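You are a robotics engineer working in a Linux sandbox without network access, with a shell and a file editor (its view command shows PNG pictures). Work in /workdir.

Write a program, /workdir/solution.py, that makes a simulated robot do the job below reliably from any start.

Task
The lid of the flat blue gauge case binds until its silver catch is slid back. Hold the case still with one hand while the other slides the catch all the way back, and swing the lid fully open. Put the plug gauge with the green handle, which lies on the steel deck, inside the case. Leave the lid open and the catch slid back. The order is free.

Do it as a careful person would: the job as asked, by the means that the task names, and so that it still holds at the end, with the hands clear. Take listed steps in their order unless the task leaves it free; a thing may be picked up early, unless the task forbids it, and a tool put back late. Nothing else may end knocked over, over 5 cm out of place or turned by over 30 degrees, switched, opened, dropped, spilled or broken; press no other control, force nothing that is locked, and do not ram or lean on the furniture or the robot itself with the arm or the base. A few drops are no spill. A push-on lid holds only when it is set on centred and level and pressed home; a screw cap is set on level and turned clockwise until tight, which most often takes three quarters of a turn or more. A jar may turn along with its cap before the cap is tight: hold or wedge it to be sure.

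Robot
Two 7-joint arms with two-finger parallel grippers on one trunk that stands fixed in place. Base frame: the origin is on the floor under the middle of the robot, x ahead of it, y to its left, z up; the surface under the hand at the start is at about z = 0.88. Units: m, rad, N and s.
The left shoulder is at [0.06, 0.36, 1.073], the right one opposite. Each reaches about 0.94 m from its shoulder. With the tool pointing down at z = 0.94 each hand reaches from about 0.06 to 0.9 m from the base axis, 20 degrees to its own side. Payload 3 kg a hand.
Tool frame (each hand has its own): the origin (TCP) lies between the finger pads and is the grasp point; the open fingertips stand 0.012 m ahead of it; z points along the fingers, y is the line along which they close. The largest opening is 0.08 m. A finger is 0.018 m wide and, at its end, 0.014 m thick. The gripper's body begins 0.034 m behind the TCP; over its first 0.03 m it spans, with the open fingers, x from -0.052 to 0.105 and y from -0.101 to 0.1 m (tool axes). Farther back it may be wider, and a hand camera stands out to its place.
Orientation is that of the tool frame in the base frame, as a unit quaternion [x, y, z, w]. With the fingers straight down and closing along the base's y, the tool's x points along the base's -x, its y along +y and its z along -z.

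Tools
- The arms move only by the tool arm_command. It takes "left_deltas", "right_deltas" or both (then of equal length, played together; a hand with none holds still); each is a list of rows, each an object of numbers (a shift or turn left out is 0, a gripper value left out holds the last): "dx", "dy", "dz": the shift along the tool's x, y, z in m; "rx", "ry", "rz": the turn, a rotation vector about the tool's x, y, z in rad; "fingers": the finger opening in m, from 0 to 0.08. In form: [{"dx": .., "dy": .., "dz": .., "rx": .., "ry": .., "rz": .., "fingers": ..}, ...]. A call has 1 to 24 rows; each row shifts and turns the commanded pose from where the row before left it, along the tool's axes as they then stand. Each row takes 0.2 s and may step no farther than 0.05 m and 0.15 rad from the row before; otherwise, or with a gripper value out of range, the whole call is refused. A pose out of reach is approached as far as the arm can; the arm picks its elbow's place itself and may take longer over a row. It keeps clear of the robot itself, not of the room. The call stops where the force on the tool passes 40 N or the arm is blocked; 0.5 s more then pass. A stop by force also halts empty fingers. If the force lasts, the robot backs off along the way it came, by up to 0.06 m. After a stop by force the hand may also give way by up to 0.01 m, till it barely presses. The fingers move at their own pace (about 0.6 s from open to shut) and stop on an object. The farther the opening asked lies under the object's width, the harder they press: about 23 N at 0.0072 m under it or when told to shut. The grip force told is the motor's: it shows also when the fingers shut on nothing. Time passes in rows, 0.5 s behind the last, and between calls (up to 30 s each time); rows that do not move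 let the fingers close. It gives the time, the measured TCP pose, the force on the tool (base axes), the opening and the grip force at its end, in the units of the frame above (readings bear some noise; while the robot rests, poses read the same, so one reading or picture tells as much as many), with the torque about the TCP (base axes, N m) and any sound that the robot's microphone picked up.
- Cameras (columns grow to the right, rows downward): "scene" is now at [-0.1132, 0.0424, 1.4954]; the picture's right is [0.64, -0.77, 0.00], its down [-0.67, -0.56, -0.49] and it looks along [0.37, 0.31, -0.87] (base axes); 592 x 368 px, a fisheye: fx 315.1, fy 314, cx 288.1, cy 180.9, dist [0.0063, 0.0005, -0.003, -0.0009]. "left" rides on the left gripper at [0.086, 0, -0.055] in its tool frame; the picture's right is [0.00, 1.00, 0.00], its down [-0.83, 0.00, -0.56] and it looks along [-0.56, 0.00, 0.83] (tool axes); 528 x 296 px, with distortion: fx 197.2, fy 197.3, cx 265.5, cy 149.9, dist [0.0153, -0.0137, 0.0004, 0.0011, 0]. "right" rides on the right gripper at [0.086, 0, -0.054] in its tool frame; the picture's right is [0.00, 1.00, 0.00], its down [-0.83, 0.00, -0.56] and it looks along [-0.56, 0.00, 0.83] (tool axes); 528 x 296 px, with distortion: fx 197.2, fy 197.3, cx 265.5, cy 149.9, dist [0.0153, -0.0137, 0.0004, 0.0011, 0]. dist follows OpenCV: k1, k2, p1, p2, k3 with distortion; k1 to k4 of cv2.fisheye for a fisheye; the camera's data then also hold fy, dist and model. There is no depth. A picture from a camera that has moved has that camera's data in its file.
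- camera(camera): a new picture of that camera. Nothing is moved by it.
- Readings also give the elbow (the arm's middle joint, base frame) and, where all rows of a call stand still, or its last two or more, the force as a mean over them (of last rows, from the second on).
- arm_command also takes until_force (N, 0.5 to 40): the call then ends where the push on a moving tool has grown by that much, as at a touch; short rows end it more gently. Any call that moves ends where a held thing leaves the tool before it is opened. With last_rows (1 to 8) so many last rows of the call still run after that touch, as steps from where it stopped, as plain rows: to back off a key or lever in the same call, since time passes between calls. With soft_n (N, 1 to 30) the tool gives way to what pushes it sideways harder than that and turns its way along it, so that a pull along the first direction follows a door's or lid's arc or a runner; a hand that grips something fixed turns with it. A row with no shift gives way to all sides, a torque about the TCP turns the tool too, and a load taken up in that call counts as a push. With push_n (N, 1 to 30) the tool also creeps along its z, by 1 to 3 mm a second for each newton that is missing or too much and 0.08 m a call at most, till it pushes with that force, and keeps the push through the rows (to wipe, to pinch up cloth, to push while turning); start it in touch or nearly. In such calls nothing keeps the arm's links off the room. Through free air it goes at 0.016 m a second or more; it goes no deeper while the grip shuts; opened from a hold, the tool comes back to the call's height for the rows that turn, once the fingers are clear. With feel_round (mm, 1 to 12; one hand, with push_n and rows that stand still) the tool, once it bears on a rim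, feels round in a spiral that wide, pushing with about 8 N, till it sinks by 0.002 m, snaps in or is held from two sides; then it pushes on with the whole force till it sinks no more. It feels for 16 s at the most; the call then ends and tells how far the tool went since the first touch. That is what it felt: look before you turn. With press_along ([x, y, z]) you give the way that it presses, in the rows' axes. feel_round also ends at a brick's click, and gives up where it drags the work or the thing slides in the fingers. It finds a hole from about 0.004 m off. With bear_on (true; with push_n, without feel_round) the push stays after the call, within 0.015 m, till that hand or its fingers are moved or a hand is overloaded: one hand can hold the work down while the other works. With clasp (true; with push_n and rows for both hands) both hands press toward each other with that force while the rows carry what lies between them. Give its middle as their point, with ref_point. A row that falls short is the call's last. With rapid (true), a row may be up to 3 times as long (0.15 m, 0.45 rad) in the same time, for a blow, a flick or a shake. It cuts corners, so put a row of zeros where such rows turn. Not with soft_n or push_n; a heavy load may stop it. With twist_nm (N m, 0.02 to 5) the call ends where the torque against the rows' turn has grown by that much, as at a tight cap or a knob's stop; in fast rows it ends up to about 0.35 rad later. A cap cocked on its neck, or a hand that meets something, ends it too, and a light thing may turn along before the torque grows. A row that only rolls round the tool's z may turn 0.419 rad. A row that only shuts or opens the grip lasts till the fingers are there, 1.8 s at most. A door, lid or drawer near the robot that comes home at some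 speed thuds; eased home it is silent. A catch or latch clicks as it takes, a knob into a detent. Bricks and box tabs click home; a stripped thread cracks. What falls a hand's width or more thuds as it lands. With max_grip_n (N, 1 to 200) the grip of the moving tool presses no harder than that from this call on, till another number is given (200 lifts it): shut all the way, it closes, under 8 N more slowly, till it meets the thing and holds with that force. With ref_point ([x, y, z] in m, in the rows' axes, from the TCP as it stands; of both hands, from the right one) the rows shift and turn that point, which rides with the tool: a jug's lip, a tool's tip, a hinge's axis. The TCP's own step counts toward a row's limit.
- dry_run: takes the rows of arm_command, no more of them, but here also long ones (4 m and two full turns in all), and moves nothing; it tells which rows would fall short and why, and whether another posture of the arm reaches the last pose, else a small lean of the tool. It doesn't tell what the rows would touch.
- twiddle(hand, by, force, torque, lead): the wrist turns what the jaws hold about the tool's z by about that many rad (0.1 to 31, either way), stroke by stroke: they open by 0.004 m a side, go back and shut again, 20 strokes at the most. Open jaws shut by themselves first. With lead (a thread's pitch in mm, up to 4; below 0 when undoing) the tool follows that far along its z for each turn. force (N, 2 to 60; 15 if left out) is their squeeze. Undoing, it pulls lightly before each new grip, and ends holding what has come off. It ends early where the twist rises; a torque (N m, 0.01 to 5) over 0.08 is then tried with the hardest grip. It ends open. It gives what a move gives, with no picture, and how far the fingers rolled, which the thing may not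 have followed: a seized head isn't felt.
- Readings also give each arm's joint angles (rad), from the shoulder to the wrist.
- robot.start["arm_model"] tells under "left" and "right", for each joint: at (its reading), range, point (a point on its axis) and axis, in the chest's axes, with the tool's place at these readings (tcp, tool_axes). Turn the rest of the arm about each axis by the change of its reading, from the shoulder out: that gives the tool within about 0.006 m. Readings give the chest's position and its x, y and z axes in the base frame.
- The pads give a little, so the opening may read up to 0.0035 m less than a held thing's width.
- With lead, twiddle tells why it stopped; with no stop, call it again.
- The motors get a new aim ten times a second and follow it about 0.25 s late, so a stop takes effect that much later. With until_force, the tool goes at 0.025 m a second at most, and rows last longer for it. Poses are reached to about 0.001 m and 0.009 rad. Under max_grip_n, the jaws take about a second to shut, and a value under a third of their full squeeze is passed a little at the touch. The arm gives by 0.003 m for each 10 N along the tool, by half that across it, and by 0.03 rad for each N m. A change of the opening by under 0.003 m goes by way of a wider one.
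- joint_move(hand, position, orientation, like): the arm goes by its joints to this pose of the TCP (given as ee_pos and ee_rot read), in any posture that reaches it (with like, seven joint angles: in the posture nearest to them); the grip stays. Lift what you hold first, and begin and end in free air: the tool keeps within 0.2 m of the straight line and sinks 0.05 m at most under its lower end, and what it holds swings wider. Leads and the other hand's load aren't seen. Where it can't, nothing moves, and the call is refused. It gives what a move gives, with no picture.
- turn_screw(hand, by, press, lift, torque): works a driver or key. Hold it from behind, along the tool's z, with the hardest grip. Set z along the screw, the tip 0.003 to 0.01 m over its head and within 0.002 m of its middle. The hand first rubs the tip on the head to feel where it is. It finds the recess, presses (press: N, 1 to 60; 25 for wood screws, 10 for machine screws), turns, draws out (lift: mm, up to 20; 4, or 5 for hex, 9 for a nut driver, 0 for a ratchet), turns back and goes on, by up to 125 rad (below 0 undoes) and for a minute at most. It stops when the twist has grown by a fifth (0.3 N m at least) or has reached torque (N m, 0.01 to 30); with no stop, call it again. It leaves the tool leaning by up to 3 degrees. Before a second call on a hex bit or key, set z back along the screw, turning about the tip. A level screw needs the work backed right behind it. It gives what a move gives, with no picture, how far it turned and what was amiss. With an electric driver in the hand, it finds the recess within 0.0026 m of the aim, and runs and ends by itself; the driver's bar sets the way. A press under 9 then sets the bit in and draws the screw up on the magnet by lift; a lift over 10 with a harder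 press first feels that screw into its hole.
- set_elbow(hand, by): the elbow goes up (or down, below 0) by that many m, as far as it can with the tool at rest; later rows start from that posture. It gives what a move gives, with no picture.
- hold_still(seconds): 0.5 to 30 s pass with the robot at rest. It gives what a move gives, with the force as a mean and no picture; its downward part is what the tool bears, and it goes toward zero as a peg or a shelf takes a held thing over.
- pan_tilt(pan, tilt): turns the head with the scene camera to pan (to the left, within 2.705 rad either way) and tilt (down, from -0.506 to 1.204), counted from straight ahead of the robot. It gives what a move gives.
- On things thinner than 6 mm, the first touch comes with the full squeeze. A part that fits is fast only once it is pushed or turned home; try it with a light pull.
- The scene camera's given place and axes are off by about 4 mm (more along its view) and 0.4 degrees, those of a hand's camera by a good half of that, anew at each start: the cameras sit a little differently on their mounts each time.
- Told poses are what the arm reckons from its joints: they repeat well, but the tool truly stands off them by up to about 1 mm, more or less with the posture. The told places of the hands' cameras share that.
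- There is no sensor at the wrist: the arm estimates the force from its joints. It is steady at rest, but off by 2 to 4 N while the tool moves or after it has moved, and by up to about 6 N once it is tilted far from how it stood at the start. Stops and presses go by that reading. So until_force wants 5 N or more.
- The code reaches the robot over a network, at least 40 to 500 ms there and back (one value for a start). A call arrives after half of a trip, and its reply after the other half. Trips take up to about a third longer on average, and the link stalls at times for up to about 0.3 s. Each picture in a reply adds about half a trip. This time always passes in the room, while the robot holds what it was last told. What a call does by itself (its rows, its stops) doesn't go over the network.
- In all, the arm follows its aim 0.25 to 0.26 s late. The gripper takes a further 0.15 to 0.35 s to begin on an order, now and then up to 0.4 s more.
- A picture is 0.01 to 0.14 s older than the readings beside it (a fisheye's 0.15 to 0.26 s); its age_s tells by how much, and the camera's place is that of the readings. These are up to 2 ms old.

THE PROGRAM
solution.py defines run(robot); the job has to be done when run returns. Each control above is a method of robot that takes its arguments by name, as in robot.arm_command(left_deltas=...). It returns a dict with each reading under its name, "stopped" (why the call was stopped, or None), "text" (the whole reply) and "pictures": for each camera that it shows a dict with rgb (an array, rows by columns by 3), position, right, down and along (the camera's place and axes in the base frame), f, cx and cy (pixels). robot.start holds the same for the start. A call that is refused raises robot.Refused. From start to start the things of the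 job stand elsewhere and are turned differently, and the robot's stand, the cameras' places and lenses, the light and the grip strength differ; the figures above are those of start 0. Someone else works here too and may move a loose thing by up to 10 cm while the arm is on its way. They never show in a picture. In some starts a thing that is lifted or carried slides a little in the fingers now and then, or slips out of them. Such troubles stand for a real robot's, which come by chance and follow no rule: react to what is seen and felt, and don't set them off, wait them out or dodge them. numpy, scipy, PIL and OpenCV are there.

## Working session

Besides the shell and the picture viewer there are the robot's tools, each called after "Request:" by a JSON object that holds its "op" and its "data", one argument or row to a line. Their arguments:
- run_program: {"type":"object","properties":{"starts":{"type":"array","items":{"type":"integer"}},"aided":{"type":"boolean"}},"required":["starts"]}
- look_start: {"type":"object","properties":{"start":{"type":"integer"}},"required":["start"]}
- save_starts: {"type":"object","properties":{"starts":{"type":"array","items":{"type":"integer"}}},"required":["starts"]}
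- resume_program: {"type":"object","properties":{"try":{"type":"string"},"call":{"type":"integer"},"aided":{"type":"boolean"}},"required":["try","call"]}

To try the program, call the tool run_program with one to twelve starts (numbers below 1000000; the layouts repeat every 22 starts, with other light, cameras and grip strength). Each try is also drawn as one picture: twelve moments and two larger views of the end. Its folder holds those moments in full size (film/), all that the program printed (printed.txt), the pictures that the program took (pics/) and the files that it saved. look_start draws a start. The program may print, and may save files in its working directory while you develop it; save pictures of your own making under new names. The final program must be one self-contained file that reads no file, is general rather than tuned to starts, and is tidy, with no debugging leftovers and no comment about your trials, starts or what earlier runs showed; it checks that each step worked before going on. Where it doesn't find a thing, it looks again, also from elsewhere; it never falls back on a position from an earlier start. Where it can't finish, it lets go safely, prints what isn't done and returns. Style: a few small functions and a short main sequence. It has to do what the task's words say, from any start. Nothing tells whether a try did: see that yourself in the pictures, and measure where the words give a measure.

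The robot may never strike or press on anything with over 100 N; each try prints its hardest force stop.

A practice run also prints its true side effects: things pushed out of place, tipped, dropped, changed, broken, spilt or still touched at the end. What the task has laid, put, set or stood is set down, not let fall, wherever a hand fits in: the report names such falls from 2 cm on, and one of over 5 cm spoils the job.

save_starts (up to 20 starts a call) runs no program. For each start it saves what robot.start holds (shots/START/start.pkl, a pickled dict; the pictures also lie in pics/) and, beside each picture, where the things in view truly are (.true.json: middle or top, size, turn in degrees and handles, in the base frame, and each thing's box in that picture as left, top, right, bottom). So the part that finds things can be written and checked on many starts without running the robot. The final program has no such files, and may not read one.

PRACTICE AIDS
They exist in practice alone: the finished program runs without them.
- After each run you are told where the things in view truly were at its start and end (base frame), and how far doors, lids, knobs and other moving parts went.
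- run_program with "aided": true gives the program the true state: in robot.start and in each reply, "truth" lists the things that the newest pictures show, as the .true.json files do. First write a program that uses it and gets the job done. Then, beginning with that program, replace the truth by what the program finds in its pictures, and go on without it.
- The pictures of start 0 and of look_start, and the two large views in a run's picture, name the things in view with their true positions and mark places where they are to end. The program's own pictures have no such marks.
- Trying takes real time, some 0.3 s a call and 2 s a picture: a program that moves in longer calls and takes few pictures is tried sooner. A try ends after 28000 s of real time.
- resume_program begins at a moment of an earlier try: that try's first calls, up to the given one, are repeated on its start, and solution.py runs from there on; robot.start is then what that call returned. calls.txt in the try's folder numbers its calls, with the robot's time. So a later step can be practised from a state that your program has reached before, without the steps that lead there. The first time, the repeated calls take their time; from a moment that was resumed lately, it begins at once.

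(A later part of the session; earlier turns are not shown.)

Request:
{"op": "run_program", "data": {
  "starts": [111,112,113,114,115,116,117,118,119,120,121,122]
}}

```text
start 111: the program ran to its end; ended at 159 s after 81 calls; force stops 0; side effects: none; picture: runs/029_start111/film.png
truly, at the start (base frame, m): blue gauge case middle [0.522, -0.135, 0.894], turned 8.0 degrees; gauge case catch middle [0.591, -0.126, 0.905], slid to 0.0 (shut 0.0, open 0.022); gauge case lid middle [0.523, -0.134, 0.913], turned to -0.0 degrees (shut 0.0, open 105.0); green plug gauge middle [0.619, 0.474, 0.887], turned -171.0 degrees; empty graphite tray middle [0.768, -0.12, 0.883], turned -180.0 degrees; pressed iron ring middle [0.96, 0.18, 0.888], turned -140.0 degrees; pressed iron ring middle [0.96, 0.13, 0.888], turned -80.0 degrees; pressed iron ring middle [1.0, 0.18, 0.888], turned -160.0 degrees; part-filled graphite tray middle [1.0, 0.13, 0.883], turned -175.0 degrees
truly, at the end (base frame, m): blue gauge case middle [0.513, -0.137, 0.894], turned 8.0 degrees; gauge case catch middle [0.586, -0.149, 0.905], slid to 0.022 (shut 0.0, open 0.022); gauge case lid middle [0.428, -0.147, 0.971], turned to 104.6 degrees (shut 0.0, open 105.0); green plug gauge middle [0.499, -0.101, 0.89], turned 129.0 degrees; belt emergency stop middle [0.455, 0.74, 0.961], slid to 0.0 (shut 0.0, open 0.008); belt speed dial middle [0.545, 0.74, 0.946], turned to 0.0 degrees (shut -90.0, open 90.0); right lane switch middle [0.545, 0.835, 0.943], turned to 0.0 degrees (shut -45.0, open 45.0)
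truly, parts that move: gauge case catch slides from 0 (shut) to 22 (open) mm: 0 at the start, 0 to 22 on the way, 22 at the end; gauge case lid turns from 0 (shut) to 105 (open) degrees: -0 at the start, -0 to 104.6 on the way, 104.6 at the end; belt emergency stop slides from 0 (shut) to 8 (open) mm: 0 at the start, 0 to 0 on the way, 0 at the end; belt speed dial turns from -90 (shut) to 90 (open) degrees: 0 at the start, 0 to 0 on the way, 0 at the end; right lane switch turns from -45 (shut) to 45 (open) degrees: 0 at the start, 0 to 0 on the way, 0 at the end; left lane switch turns from -45 (shut) to 45 (open) degrees: 0 at the start, 0 to 0 on the way, 0 at the end
free_gauge: the gauge lay in a tight spot
Done.

start 112: the program ran to its end; ended at 127 s after 67 calls; force stops 0; side effects: none; picture: runs/029_start112/film.png
truly, at the start (base frame, m): blue gauge case middle [0.495, -0.184, 0.894], turned -165.0 degrees; gauge case catch middle [0.427, -0.202, 0.905], slid to 0.0 (shut 0.0, open 0.022); gauge case lid middle [0.494, -0.185, 0.913], turned to -0.0 degrees (shut 0.0, open 105.0); green plug gauge middle [0.609, 0.236, 0.887], turned 11.0 degrees
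truly, at the end (base frame, m): blue gauge case middle [0.504, -0.18, 0.894], turned -166.0 degrees; gauge case catch middle [0.431, -0.176, 0.905], slid to 0.022 (shut 0.0, open 0.022); gauge case lid middle [0.588, -0.161, 0.971], turned to 104.7 degrees (shut 0.0, open 105.0); green plug gauge middle [0.506, -0.135, 0.89], turned 73.0 degrees; belt emergency stop middle [0.505, 0.64, 0.961], slid to 0.0 (shut 0.0, open 0.008); belt speed dial middle [0.595, 0.64, 0.946], turned to 0.0 degrees (shut -90.0, open 90.0); right lane switch middle [0.595, 0.735, 0.943], turned to 0.0 degrees (shut -45.0, open 45.0)
truly, parts that move: gauge case catch slides from 0 (shut) to 22 (open) mm: 0 at the start, 0 to 22 on the way, 22 at the end; gauge case lid turns from 0 (shut) to 105 (open) degrees: -0 at the start, -0 to 104.7 on the way, 104.7 at the end; belt emergency stop slides from 0 (shut) to 8 (open) mm: 0 at the start, 0 to 0 on the way, 0 at the end; belt speed dial turns from -90 (shut) to 90 (open) degrees: 0 at the start, 0 to 0 on the way, 0 at the end; right lane switch turns from -45 (shut) to 45 (open) degrees: 0 at the start, 0 to 0 on the way, 0 at the end
Done.

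start 113: the program ran to its end; ended at 109 s after 66 calls; force stops 0; side effects: none; picture: runs/029_start113/film.png
truly, at the start (base frame, m): blue gauge case middle [0.46, -0.063, 0.894], turned 101.0 degrees; gauge case catch middle [0.447, 0.006, 0.905], slid to 0.0 (shut 0.0, open 0.022); gauge case lid middle [0.459, -0.062, 0.913], turned to -0.0 degrees (shut 0.0, open 105.0); green plug gauge middle [0.484, 0.082, 0.887], turned 125.0 degrees; empty graphite tray middle [0.718, -0.22, 0.883], turned -180.0 degrees; pressed iron ring middle [0.91, 0.08, 0.888], turned -140.0 degrees; pressed iron ring middle [0.91, 0.03, 0.888], turned -80.0 degrees
truly, at the end (base frame, m): blue gauge case middle [0.465, -0.066, 0.894], turned 99.0 degrees; gauge case catch middle [0.475, 0.006, 0.905], slid to 0.022 (shut 0.0, open 0.022); gauge case lid middle [0.477, -0.152, 0.971], turned to 105.0 degrees (shut 0.0, open 105.0); green plug gauge middle [0.423, -0.082, 0.89], turned 40.0 degrees; belt emergency stop middle [0.405, 0.64, 0.961], slid to 0.0 (shut 0.0, open 0.008); belt speed dial middle [0.495, 0.64, 0.946], turned to 0.0 degrees (shut -90.0, open 90.0); right lane switch middle [0.495, 0.735, 0.943], turned to 0.0 degrees (shut -45.0, open 45.0); left lane switch middle [0.495, 0.815, 0.943], turned to 0.0 degrees (shut -45.0, open 45.0)
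truly, parts that move: gauge case catch slides from 0 (shut) to 22 (open) mm: 0 at the start, 0 to 22 on the way, 22 at the end; gauge case lid turns from 0 (shut) to 105 (open) degrees: -0 at the start, -0 to 105 on the way, 105 at the end; belt emergency stop slides from 0 (shut) to 8 (open) mm: 0 at the start, 0 to 0 on the way, 0 at the end; belt speed dial turns from -90 (shut) to 90 (open) degrees: 0 at the start, 0 to 0 on the way, 0 at the end; right lane switch turns from -45 (shut) to 45 (open) degrees: 0 at the start, 0 to 0 on the way, 0 at the end; left lane switch turns from -45 (shut) to 45 (open) degrees: 0 at the start, 0 to 0 on the way, 0 at the end
Done.

start 114: the program ran to its end; ended at 192 s after 94 calls; force stops 0; side effects: none; picture: runs/029_start114/film.png
truly, at the start (base frame, m): blue gauge case middle [0.547, -0.09, 0.894], turned 143.0 degrees; gauge case catch middle [0.491, -0.048, 0.905], slid to 0.0 (shut 0.0, open 0.022); gauge case lid middle [0.546, -0.09, 0.913], turned to -0.0 degrees (shut 0.0, open 105.0); green plug gauge middle [0.62, 0.336, 0.887], turned -2.0 degrees
truly, at the end (base frame, m): blue gauge case middle [0.557, -0.096, 0.894], turned 142.0 degrees; gauge case catch middle [0.516, -0.036, 0.905], slid to 0.022 (shut 0.0, open 0.022); gauge case lid middle [0.625, -0.15, 0.971], turned to 105.0 degrees (shut 0.0, open 105.0); green plug gauge middle [0.587, -0.07, 0.89], turned 21.0 degrees; belt emergency stop middle [0.505, 0.64, 0.961], slid to 0.0 (shut 0.0, open 0.008); belt speed dial middle [0.595, 0.64, 0.946], turned to 0.0 degrees (shut -90.0, open 90.0); right lane switch middle [0.595, 0.735, 0.943], turned to 0.0 degrees (shut -45.0, open 45.0)
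truly, parts that move: gauge case catch slides from 0 (shut) to 22 (open) mm: 0 at the start, 0 to 22 on the way, 22 at the end; gauge case lid turns from 0 (shut) to 105 (open) degrees: -0 at the start, -0 to 105 on the way, 105 at the end; belt emergency stop slides from 0 (shut) to 8 (open) mm: 0 at the start, 0 to 0 on the way, 0 at the end; belt speed dial turns from -90 (shut) to 90 (open) degrees: 0 at the start, 0 to 0 on the way, 0 at the end; right lane switch turns from -45 (shut) to 45 (open) degrees: 0 at the start, 0 to 0 on the way, 0 at the end; left lane switch turns from -45 (shut) to 45 (open) degrees: 0 at the start, 0 to 0 on the way, 0 at the end
stow_gauge: the gauge has moved
stow_gauge: the gauge lay in a tight spot
Done.

start 115: the program ran to its end; ended at 124 s after 67 calls; force stops 0; side effects: none; picture: runs/029_start115/film.png
truly, at the start (base frame, m): blue gauge case middle [0.488, -0.029, 0.894], turned 113.0 degrees; gauge case catch middle [0.46, 0.035, 0.905], slid to 0.0 (shut 0.0, open 0.022); gauge case lid middle [0.486, -0.028, 0.913], turned to -0.0 degrees (shut 0.0, open 105.0); green plug gauge middle [0.543, 0.563, 0.887], turned 19.0 degrees; empty graphite tray middle [0.818, -0.17, 0.883], turned -180.0 degrees
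truly, at the end (base frame, m): blue gauge case middle [0.494, -0.038, 0.894], turned 113.0 degrees; gauge case catch middle [0.487, 0.034, 0.905], slid to 0.022 (shut 0.0, open 0.022); gauge case lid middle [0.526, -0.118, 0.972], turned to 104.3 degrees (shut 0.0, open 105.0); green plug gauge middle [0.462, -0.063, 0.89], turned -126.0 degrees; belt emergency stop middle [0.505, 0.69, 0.961], slid to 0.0 (shut 0.0, open 0.008); belt speed dial middle [0.595, 0.69, 0.946], turned to 0.0 degrees (shut -90.0, open 90.0); right lane switch middle [0.595, 0.785, 0.943], turned to 0.0 degrees (shut -45.0, open 45.0)
truly, parts that move: gauge case catch slides from 0 (shut) to 22 (open) mm: 0 at the start, 0 to 22 on the way, 22 at the end; gauge case lid turns from 0 (shut) to 105 (open) degrees: -0 at the start, -0 to 104.3 on the way, 104.3 at the end; belt emergency stop slides from 0 (shut) to 8 (open) mm: 0 at the start, 0 to 0 on the way, 0 at the end; belt speed dial turns from -90 (shut) to 90 (open) degrees: 0 at the start, 0 to 0 on the way, 0 at the end; right lane switch turns from -45 (shut) to 45 (open) degrees: 0 at the start, 0 to 0 on the way, 0 at the end; left lane switch turns from -45 (shut) to 45 (open) degrees: 0 at the start, 0 to 0 on the way, 0 at the end
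Done.

start 116: the program ran to its end; ended at 164 s after 86 calls; force stops 0; side effects: none; picture: runs/029_start116/film.png
truly, at the start (base frame, m): blue gauge case middle [0.543, -0.186, 0.894], turned 121.0 degrees; gauge case catch middle [0.508, -0.126, 0.905], slid to 0.0 (shut 0.0, open 0.022); gauge case lid middle [0.542, -0.185, 0.913], turned to -0.0 degrees (shut 0.0, open 105.0); green plug gauge middle [0.534, 0.1, 0.887], turned -69.0 degrees
truly, at the end (base frame, m): blue gauge case middle [0.551, -0.193, 0.894], turned 119.0 degrees; gauge case catch middle [0.536, -0.121, 0.905], slid to 0.022 (shut 0.0, open 0.022); gauge case lid middle [0.592, -0.269, 0.971], turned to 105.0 degrees (shut 0.0, open 105.0); green plug gauge middle [0.58, -0.195, 0.89], turned 173.0 degrees; belt emergency stop middle [0.505, 0.74, 0.961], slid to 0.0 (shut 0.0, open 0.008); belt speed dial middle [0.595, 0.74, 0.946], turned to 0.0 degrees (shut -90.0, open 90.0)
truly, parts that move: gauge case catch slides from 0 (shut) to 22 (open) mm: 0 at the start, 0 to 22 on the way, 22 at the end; gauge case lid turns from 0 (shut) to 105 (open) degrees: -0 at the start, -0 to 105 on the way, 105 at the end; belt emergency stop slides from 0 (shut) to 8 (open) mm: 0 at the start, 0 to 0 on the way, 0 at the end; belt speed dial turns from -90 (shut) to 90 (open) degrees: 0 at the start, 0 to 0 on the way, 0 at the end
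stow_gauge: the gauge does not lie wholly in the case
Done.

start 117: the program ran to its end; ended at 112 s after 66 calls; force stops 0; side effects: none; picture: runs/029_start117/film.png
truly, at the start (base frame, m): blue gauge case middle [0.595, -0.098, 0.894], turned -179.0 degrees; gauge case catch middle [0.525, -0.099, 0.905], slid to 0.0 (shut 0.0, open 0.022); gauge case lid middle [0.594, -0.099, 0.913], turned to -0.0 degrees (shut 0.0, open 105.0); green plug gauge middle [0.633, 0.187, 0.887], turned 151.0 degrees; empty graphite tray middle [0.818, -0.17, 0.883], turned -180.0 degrees
truly, at the end (base frame, m): blue gauge case middle [0.601, -0.094, 0.894], turned 178.0 degrees; gauge case catch middle [0.532, -0.07, 0.905], slid to 0.022 (shut 0.0, open 0.022); gauge case lid middle [0.688, -0.098, 0.971], turned to 105.0 degrees (shut 0.0, open 105.0); green plug gauge middle [0.605, -0.055, 0.89], turned 57.0 degrees; belt emergency stop middle [0.505, 0.69, 0.961], slid to 0.0 (shut 0.0, open 0.008); belt speed dial middle [0.595, 0.69, 0.946], turned to 0.0 degrees (shut -90.0, open 90.0); right lane switch middle [0.595, 0.785, 0.943], turned to 0.0 degrees (shut -45.0, open 45.0)
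truly, parts that move: gauge case catch slides from 0 (shut) to 22 (open) mm: 0 at the start, 0 to 22 on the way, 22 at the end; gauge case lid turns from 0 (shut) to 105 (open) degrees: -0 at the start, -0 to 105 on the way, 105 at the end; belt emergency stop slides from 0 (shut) to 8 (open) mm: 0 at the start, 0 to 0 on the way, 0 at the end; belt speed dial turns from -90 (shut) to 90 (open) degrees: 0 at the start, 0 to 0 on the way, 0 at the end; right lane switch turns from -45 (shut) to 45 (open) degrees: 0 at the start, 0 to 0 on the way, 0 at the end
Done.

start 118: the program ran to its end; ended at 151 s after 80 calls; force stops 0; side effects: none; picture: runs/029_start118/film.png
truly, at the start (base frame, m): blue gauge case middle [0.433, 0.2, 0.894], turned -129.0 degrees; gauge case catch middle [0.389, 0.146, 0.905], slid to 0.0 (shut 0.0, open 0.022); gauge case lid middle [0.433, 0.199, 0.913], turned to -0.0 degrees (shut 0.0, open 105.0); green plug gauge middle [0.608, 0.166, 0.887], turned 145.0 degrees; belt emergency stop middle [0.455, 0.74, 0.961], slid to 0.0 (shut 0.0, open 0.008); belt speed dial middle [0.545, 0.74, 0.946], turned to 0.0 degrees (shut -90.0, open 90.0); empty graphite tray middle [0.768, -0.12, 0.883], turned -180.0 degrees; right lane switch middle [0.545, 0.835, 0.943], turned to 0.0 degrees (shut -45.0, open 45.0)
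truly, at the end (base frame, m): blue gauge case middle [0.434, 0.208, 0.894], turned -130.0 degrees; gauge case catch middle [0.372, 0.168, 0.905], slid to 0.022 (shut 0.0, open 0.022); gauge case lid middle [0.49, 0.274, 0.971], turned to 105.0 degrees (shut 0.0, open 105.0); green plug gauge middle [0.472, 0.187, 0.89], turned 171.0 degrees; belt emergency stop middle [0.455, 0.74, 0.961], slid to 0.0 (shut 0.0, open 0.008); belt speed dial middle [0.545, 0.74, 0.946], turned to 0.0 degrees (shut -90.0, open 90.0); right lane switch middle [0.545, 0.835, 0.943], turned to 0.0 degrees (shut -45.0, open 45.0)
truly, parts that move: gauge case catch slides from 0 (shut) to 22 (open) mm: 0 at the start, 0 to 22 on the way, 22 at the end; gauge case lid turns from 0 (shut) to 105 (open) degrees: -0 at the start, -0 to 105 on the way, 105 at the end; belt emergency stop slides from 0 (shut) to 8 (open) mm: 0 at the start, 0 to 0 on the way, 0 at the end; belt speed dial turns from -90 (shut) to 90 (open) degrees: 0 at the start, 0 to 0 on the way, 0 at the end; right lane switch turns from -45 (shut) to 45 (open) degrees: 0 at the start, 0 to 0 on the way, 0 at the end
free_gauge: the gauge lay in a tight spot
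Done.

start 119: the program ran to its end; ended at 141 s after 67 calls; force stops 0; side effects: none; picture: runs/029_start119/film.png
truly, at the start (base frame, m): blue gauge case middle [0.46, -0.189, 0.894], turned 114.0 degrees; gauge case catch middle [0.431, -0.125, 0.905], slid to 0.0 (shut 0.0, open 0.022); gauge case lid middle [0.458, -0.188, 0.913], turned to -0.0 degrees (shut 0.0, open 105.0); green plug gauge middle [0.424, 0.15, 0.887], turned 166.0 degrees; empty graphite tray middle [0.768, -0.17, 0.883], turned -180.0 degrees
truly, at the end (base frame, m): blue gauge case middle [0.464, -0.194, 0.894], turned 114.0 degrees; gauge case catch middle [0.456, -0.121, 0.905], slid to 0.022 (shut 0.0, open 0.022); gauge case lid middle [0.498, -0.274, 0.971], turned to 105.0 degrees (shut 0.0, open 105.0); green plug gauge middle [0.506, -0.181, 0.89], turned -7.0 degrees; belt emergency stop middle [0.455, 0.69, 0.961], slid to 0.0 (shut 0.0, open 0.008); belt speed dial middle [0.545, 0.69, 0.946], turned to 0.0 degrees (shut -90.0, open 90.0); right lane switch middle [0.545, 0.785, 0.943], turned to 0.0 degrees (shut -45.0, open 45.0)
truly, parts that move: gauge case catch slides from 0 (shut) to 22 (open) mm: 0 at the start, 0 to 22 on the way, 22 at the end; gauge case lid turns from 0 (shut) to 105 (open) degrees: -0 at the start, -0 to 105 on the way, 105 at the end; belt emergency stop slides from 0 (shut) to 8 (open) mm: 0 at the start, 0 to 0 on the way, 0 at the end; belt speed dial turns from -90 (shut) to 90 (open) degrees: 0 at the start, 0 to 0 on the way, 0 at the end; right lane switch turns from -45 (shut) to 45 (open) degrees: 0 at the start, 0 to 0 on the way, 0 at the end
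Done.

start 120: the program ran to its end; ended at 122 s after 66 calls; force stops 0; side effects: none; picture: runs/029_start120/film.png
truly, at the start (base frame, m): blue gauge case middle [0.475, -0.029, 0.894], turned 35.0 degrees; gauge case catch middle [0.532, 0.012, 0.905], slid to 0.0 (shut 0.0, open 0.022); gauge case lid middle [0.475, -0.027, 0.913], turned to -0.0 degrees (shut 0.0, open 105.0); green plug gauge middle [0.517, 0.187, 0.887], turned 77.0 degrees; empty graphite tray middle [0.718, -0.12, 0.883], turned -180.0 degrees
truly, at the end (base frame, m): blue gauge case middle [0.469, -0.037, 0.894], turned 34.0 degrees; gauge case catch middle [0.539, -0.016, 0.905], slid to 0.022 (shut 0.0, open 0.022); gauge case lid middle [0.396, -0.085, 0.971], turned to 105.0 degrees (shut 0.0, open 105.0); green plug gauge middle [0.438, -0.005, 0.89], turned -25.0 degrees; belt emergency stop middle [0.405, 0.74, 0.961], slid to 0.0 (shut 0.0, open 0.008); belt speed dial middle [0.495, 0.74, 0.946], turned to 0.0 degrees (shut -90.0, open 90.0); right lane switch middle [0.495, 0.835, 0.943], turned to 0.0 degrees (shut -45.0, open 45.0)
truly, parts that move: gauge case catch slides from 0 (shut) to 22 (open) mm: 0 at the start, 0 to 22 on the way, 22 at the end; gauge case lid turns from 0 (shut) to 105 (open) degrees: -0 at the start, -0 to 105 on the way, 105 at the end; belt emergency stop slides from 0 (shut) to 8 (open) mm: 0 at the start, 0 to 0 on the way, 0 at the end; belt speed dial turns from -90 (shut) to 90 (open) degrees: 0 at the start, 0 to 0 on the way, 0 at the end; right lane switch turns from -45 (shut) to 45 (open) degrees: 0 at the start, 0 to 0 on the way, 0 at the end
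Done.

start 121: the program ran to its end; ended at 129 s after 66 calls; force stops 0; side effects: none; picture: runs/029_start121/film.png
truly, at the start (base frame, m): blue gauge case middle [0.518, -0.03, 0.894], turned 108.0 degrees; gauge case catch middle [0.496, 0.036, 0.905], slid to 0.0 (shut 0.0, open 0.022); gauge case lid middle [0.517, -0.029, 0.913], turned to -0.0 degrees (shut 0.0, open 105.0); green plug gauge middle [0.47, 0.226, 0.887], turned -13.0 degrees; empty graphite tray middle [0.818, -0.12, 0.883], turned -180.0 degrees
truly, at the end (base frame, m): blue gauge case middle [0.525, -0.033, 0.894], turned 106.0 degrees; gauge case catch middle [0.526, 0.04, 0.905], slid to 0.022 (shut 0.0, open 0.022); gauge case lid middle [0.548, -0.116, 0.971], turned to 104.6 degrees (shut 0.0, open 105.0); green plug gauge middle [0.489, -0.05, 0.89], turned 47.0 degrees; belt emergency stop middle [0.505, 0.74, 0.961], slid to 0.0 (shut 0.0, open 0.008); belt speed dial middle [0.595, 0.74, 0.946], turned to 0.0 degrees (shut -90.0, open 90.0)
truly, parts that move: gauge case catch slides from 0 (shut) to 22 (open) mm: 0 at the start, 0 to 22 on the way, 22 at the end; gauge case lid turns from 0 (shut) to 105 (open) degrees: -0 at the start, -0 to 104.6 on the way, 104.6 at the end; belt emergency stop slides from 0 (shut) to 8 (open) mm: 0 at the start, 0 to 0 on the way, 0 at the end; belt speed dial turns from -90 (shut) to 90 (open) degrees: 0 at the start, 0 to 0 on the way, 0 at the end
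Done.

start 122: the program ran to its end; ended at 150 s after 84 calls; force stops 0; side effects: none; picture: runs/029_start122/film.png
truly, at the start (base frame, m): blue gauge case middle [0.436, -0.38, 0.894], turned 135.0 degrees; gauge case catch middle [0.387, -0.331, 0.905], slid to 0.0 (shut 0.0, open 0.022); gauge case lid middle [0.435, -0.38, 0.913], turned to -0.0 degrees (shut 0.0, open 105.0); green plug gauge middle [0.39, -0.002, 0.887], turned -77.0 degrees; empty graphite tray middle [0.768, -0.17, 0.883], turned -180.0 degrees
truly, at the end (base frame, m): blue gauge case middle [0.447, -0.39, 0.894], turned 134.0 degrees; gauge case catch middle [0.415, -0.324, 0.905], slid to 0.022 (shut 0.0, open 0.022); gauge case lid middle [0.507, -0.452, 0.972], turned to 104.2 degrees (shut 0.0, open 105.0); green plug gauge middle [0.484, -0.366, 0.89], turned -65.0 degrees; belt emergency stop middle [0.455, 0.69, 0.961], slid to 0.0 (shut 0.0, open 0.008); belt speed dial middle [0.545, 0.69, 0.946], turned to 0.0 degrees (shut -90.0, open 90.0); red plug gauge middle [0.428, -0.37, 0.89], turned 134.0 degrees; right lane switch middle [0.545, 0.785, 0.943], turned to 0.0 degrees (shut -45.0, open 45.0)
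truly, parts that move: gauge case catch slides from 0 (shut) to 22 (open) mm: 0 at the start, 0 to 22 on the way, 22 at the end; gauge case lid turns from 0 (shut) to 105 (open) degrees: -0 at the start, -0 to 104.2 on the way, 104.2 at the end; belt emergency stop slides from 0 (shut) to 8 (open) mm: 0 at the start, 0 to 0 on the way, 0 at the end; belt speed dial turns from -90 (shut) to 90 (open) degrees: 0 at the start, 0 to 0 on the way, 0 at the end; right lane switch turns from -45 (shut) to 45 (open) degrees: 0 at the start, 0 to 0 on the way, 0 at the end
stow_gauge: stopped in row 21 (right hand): the held thing left the tool; the commanded pose is now the measured one
Done.
```

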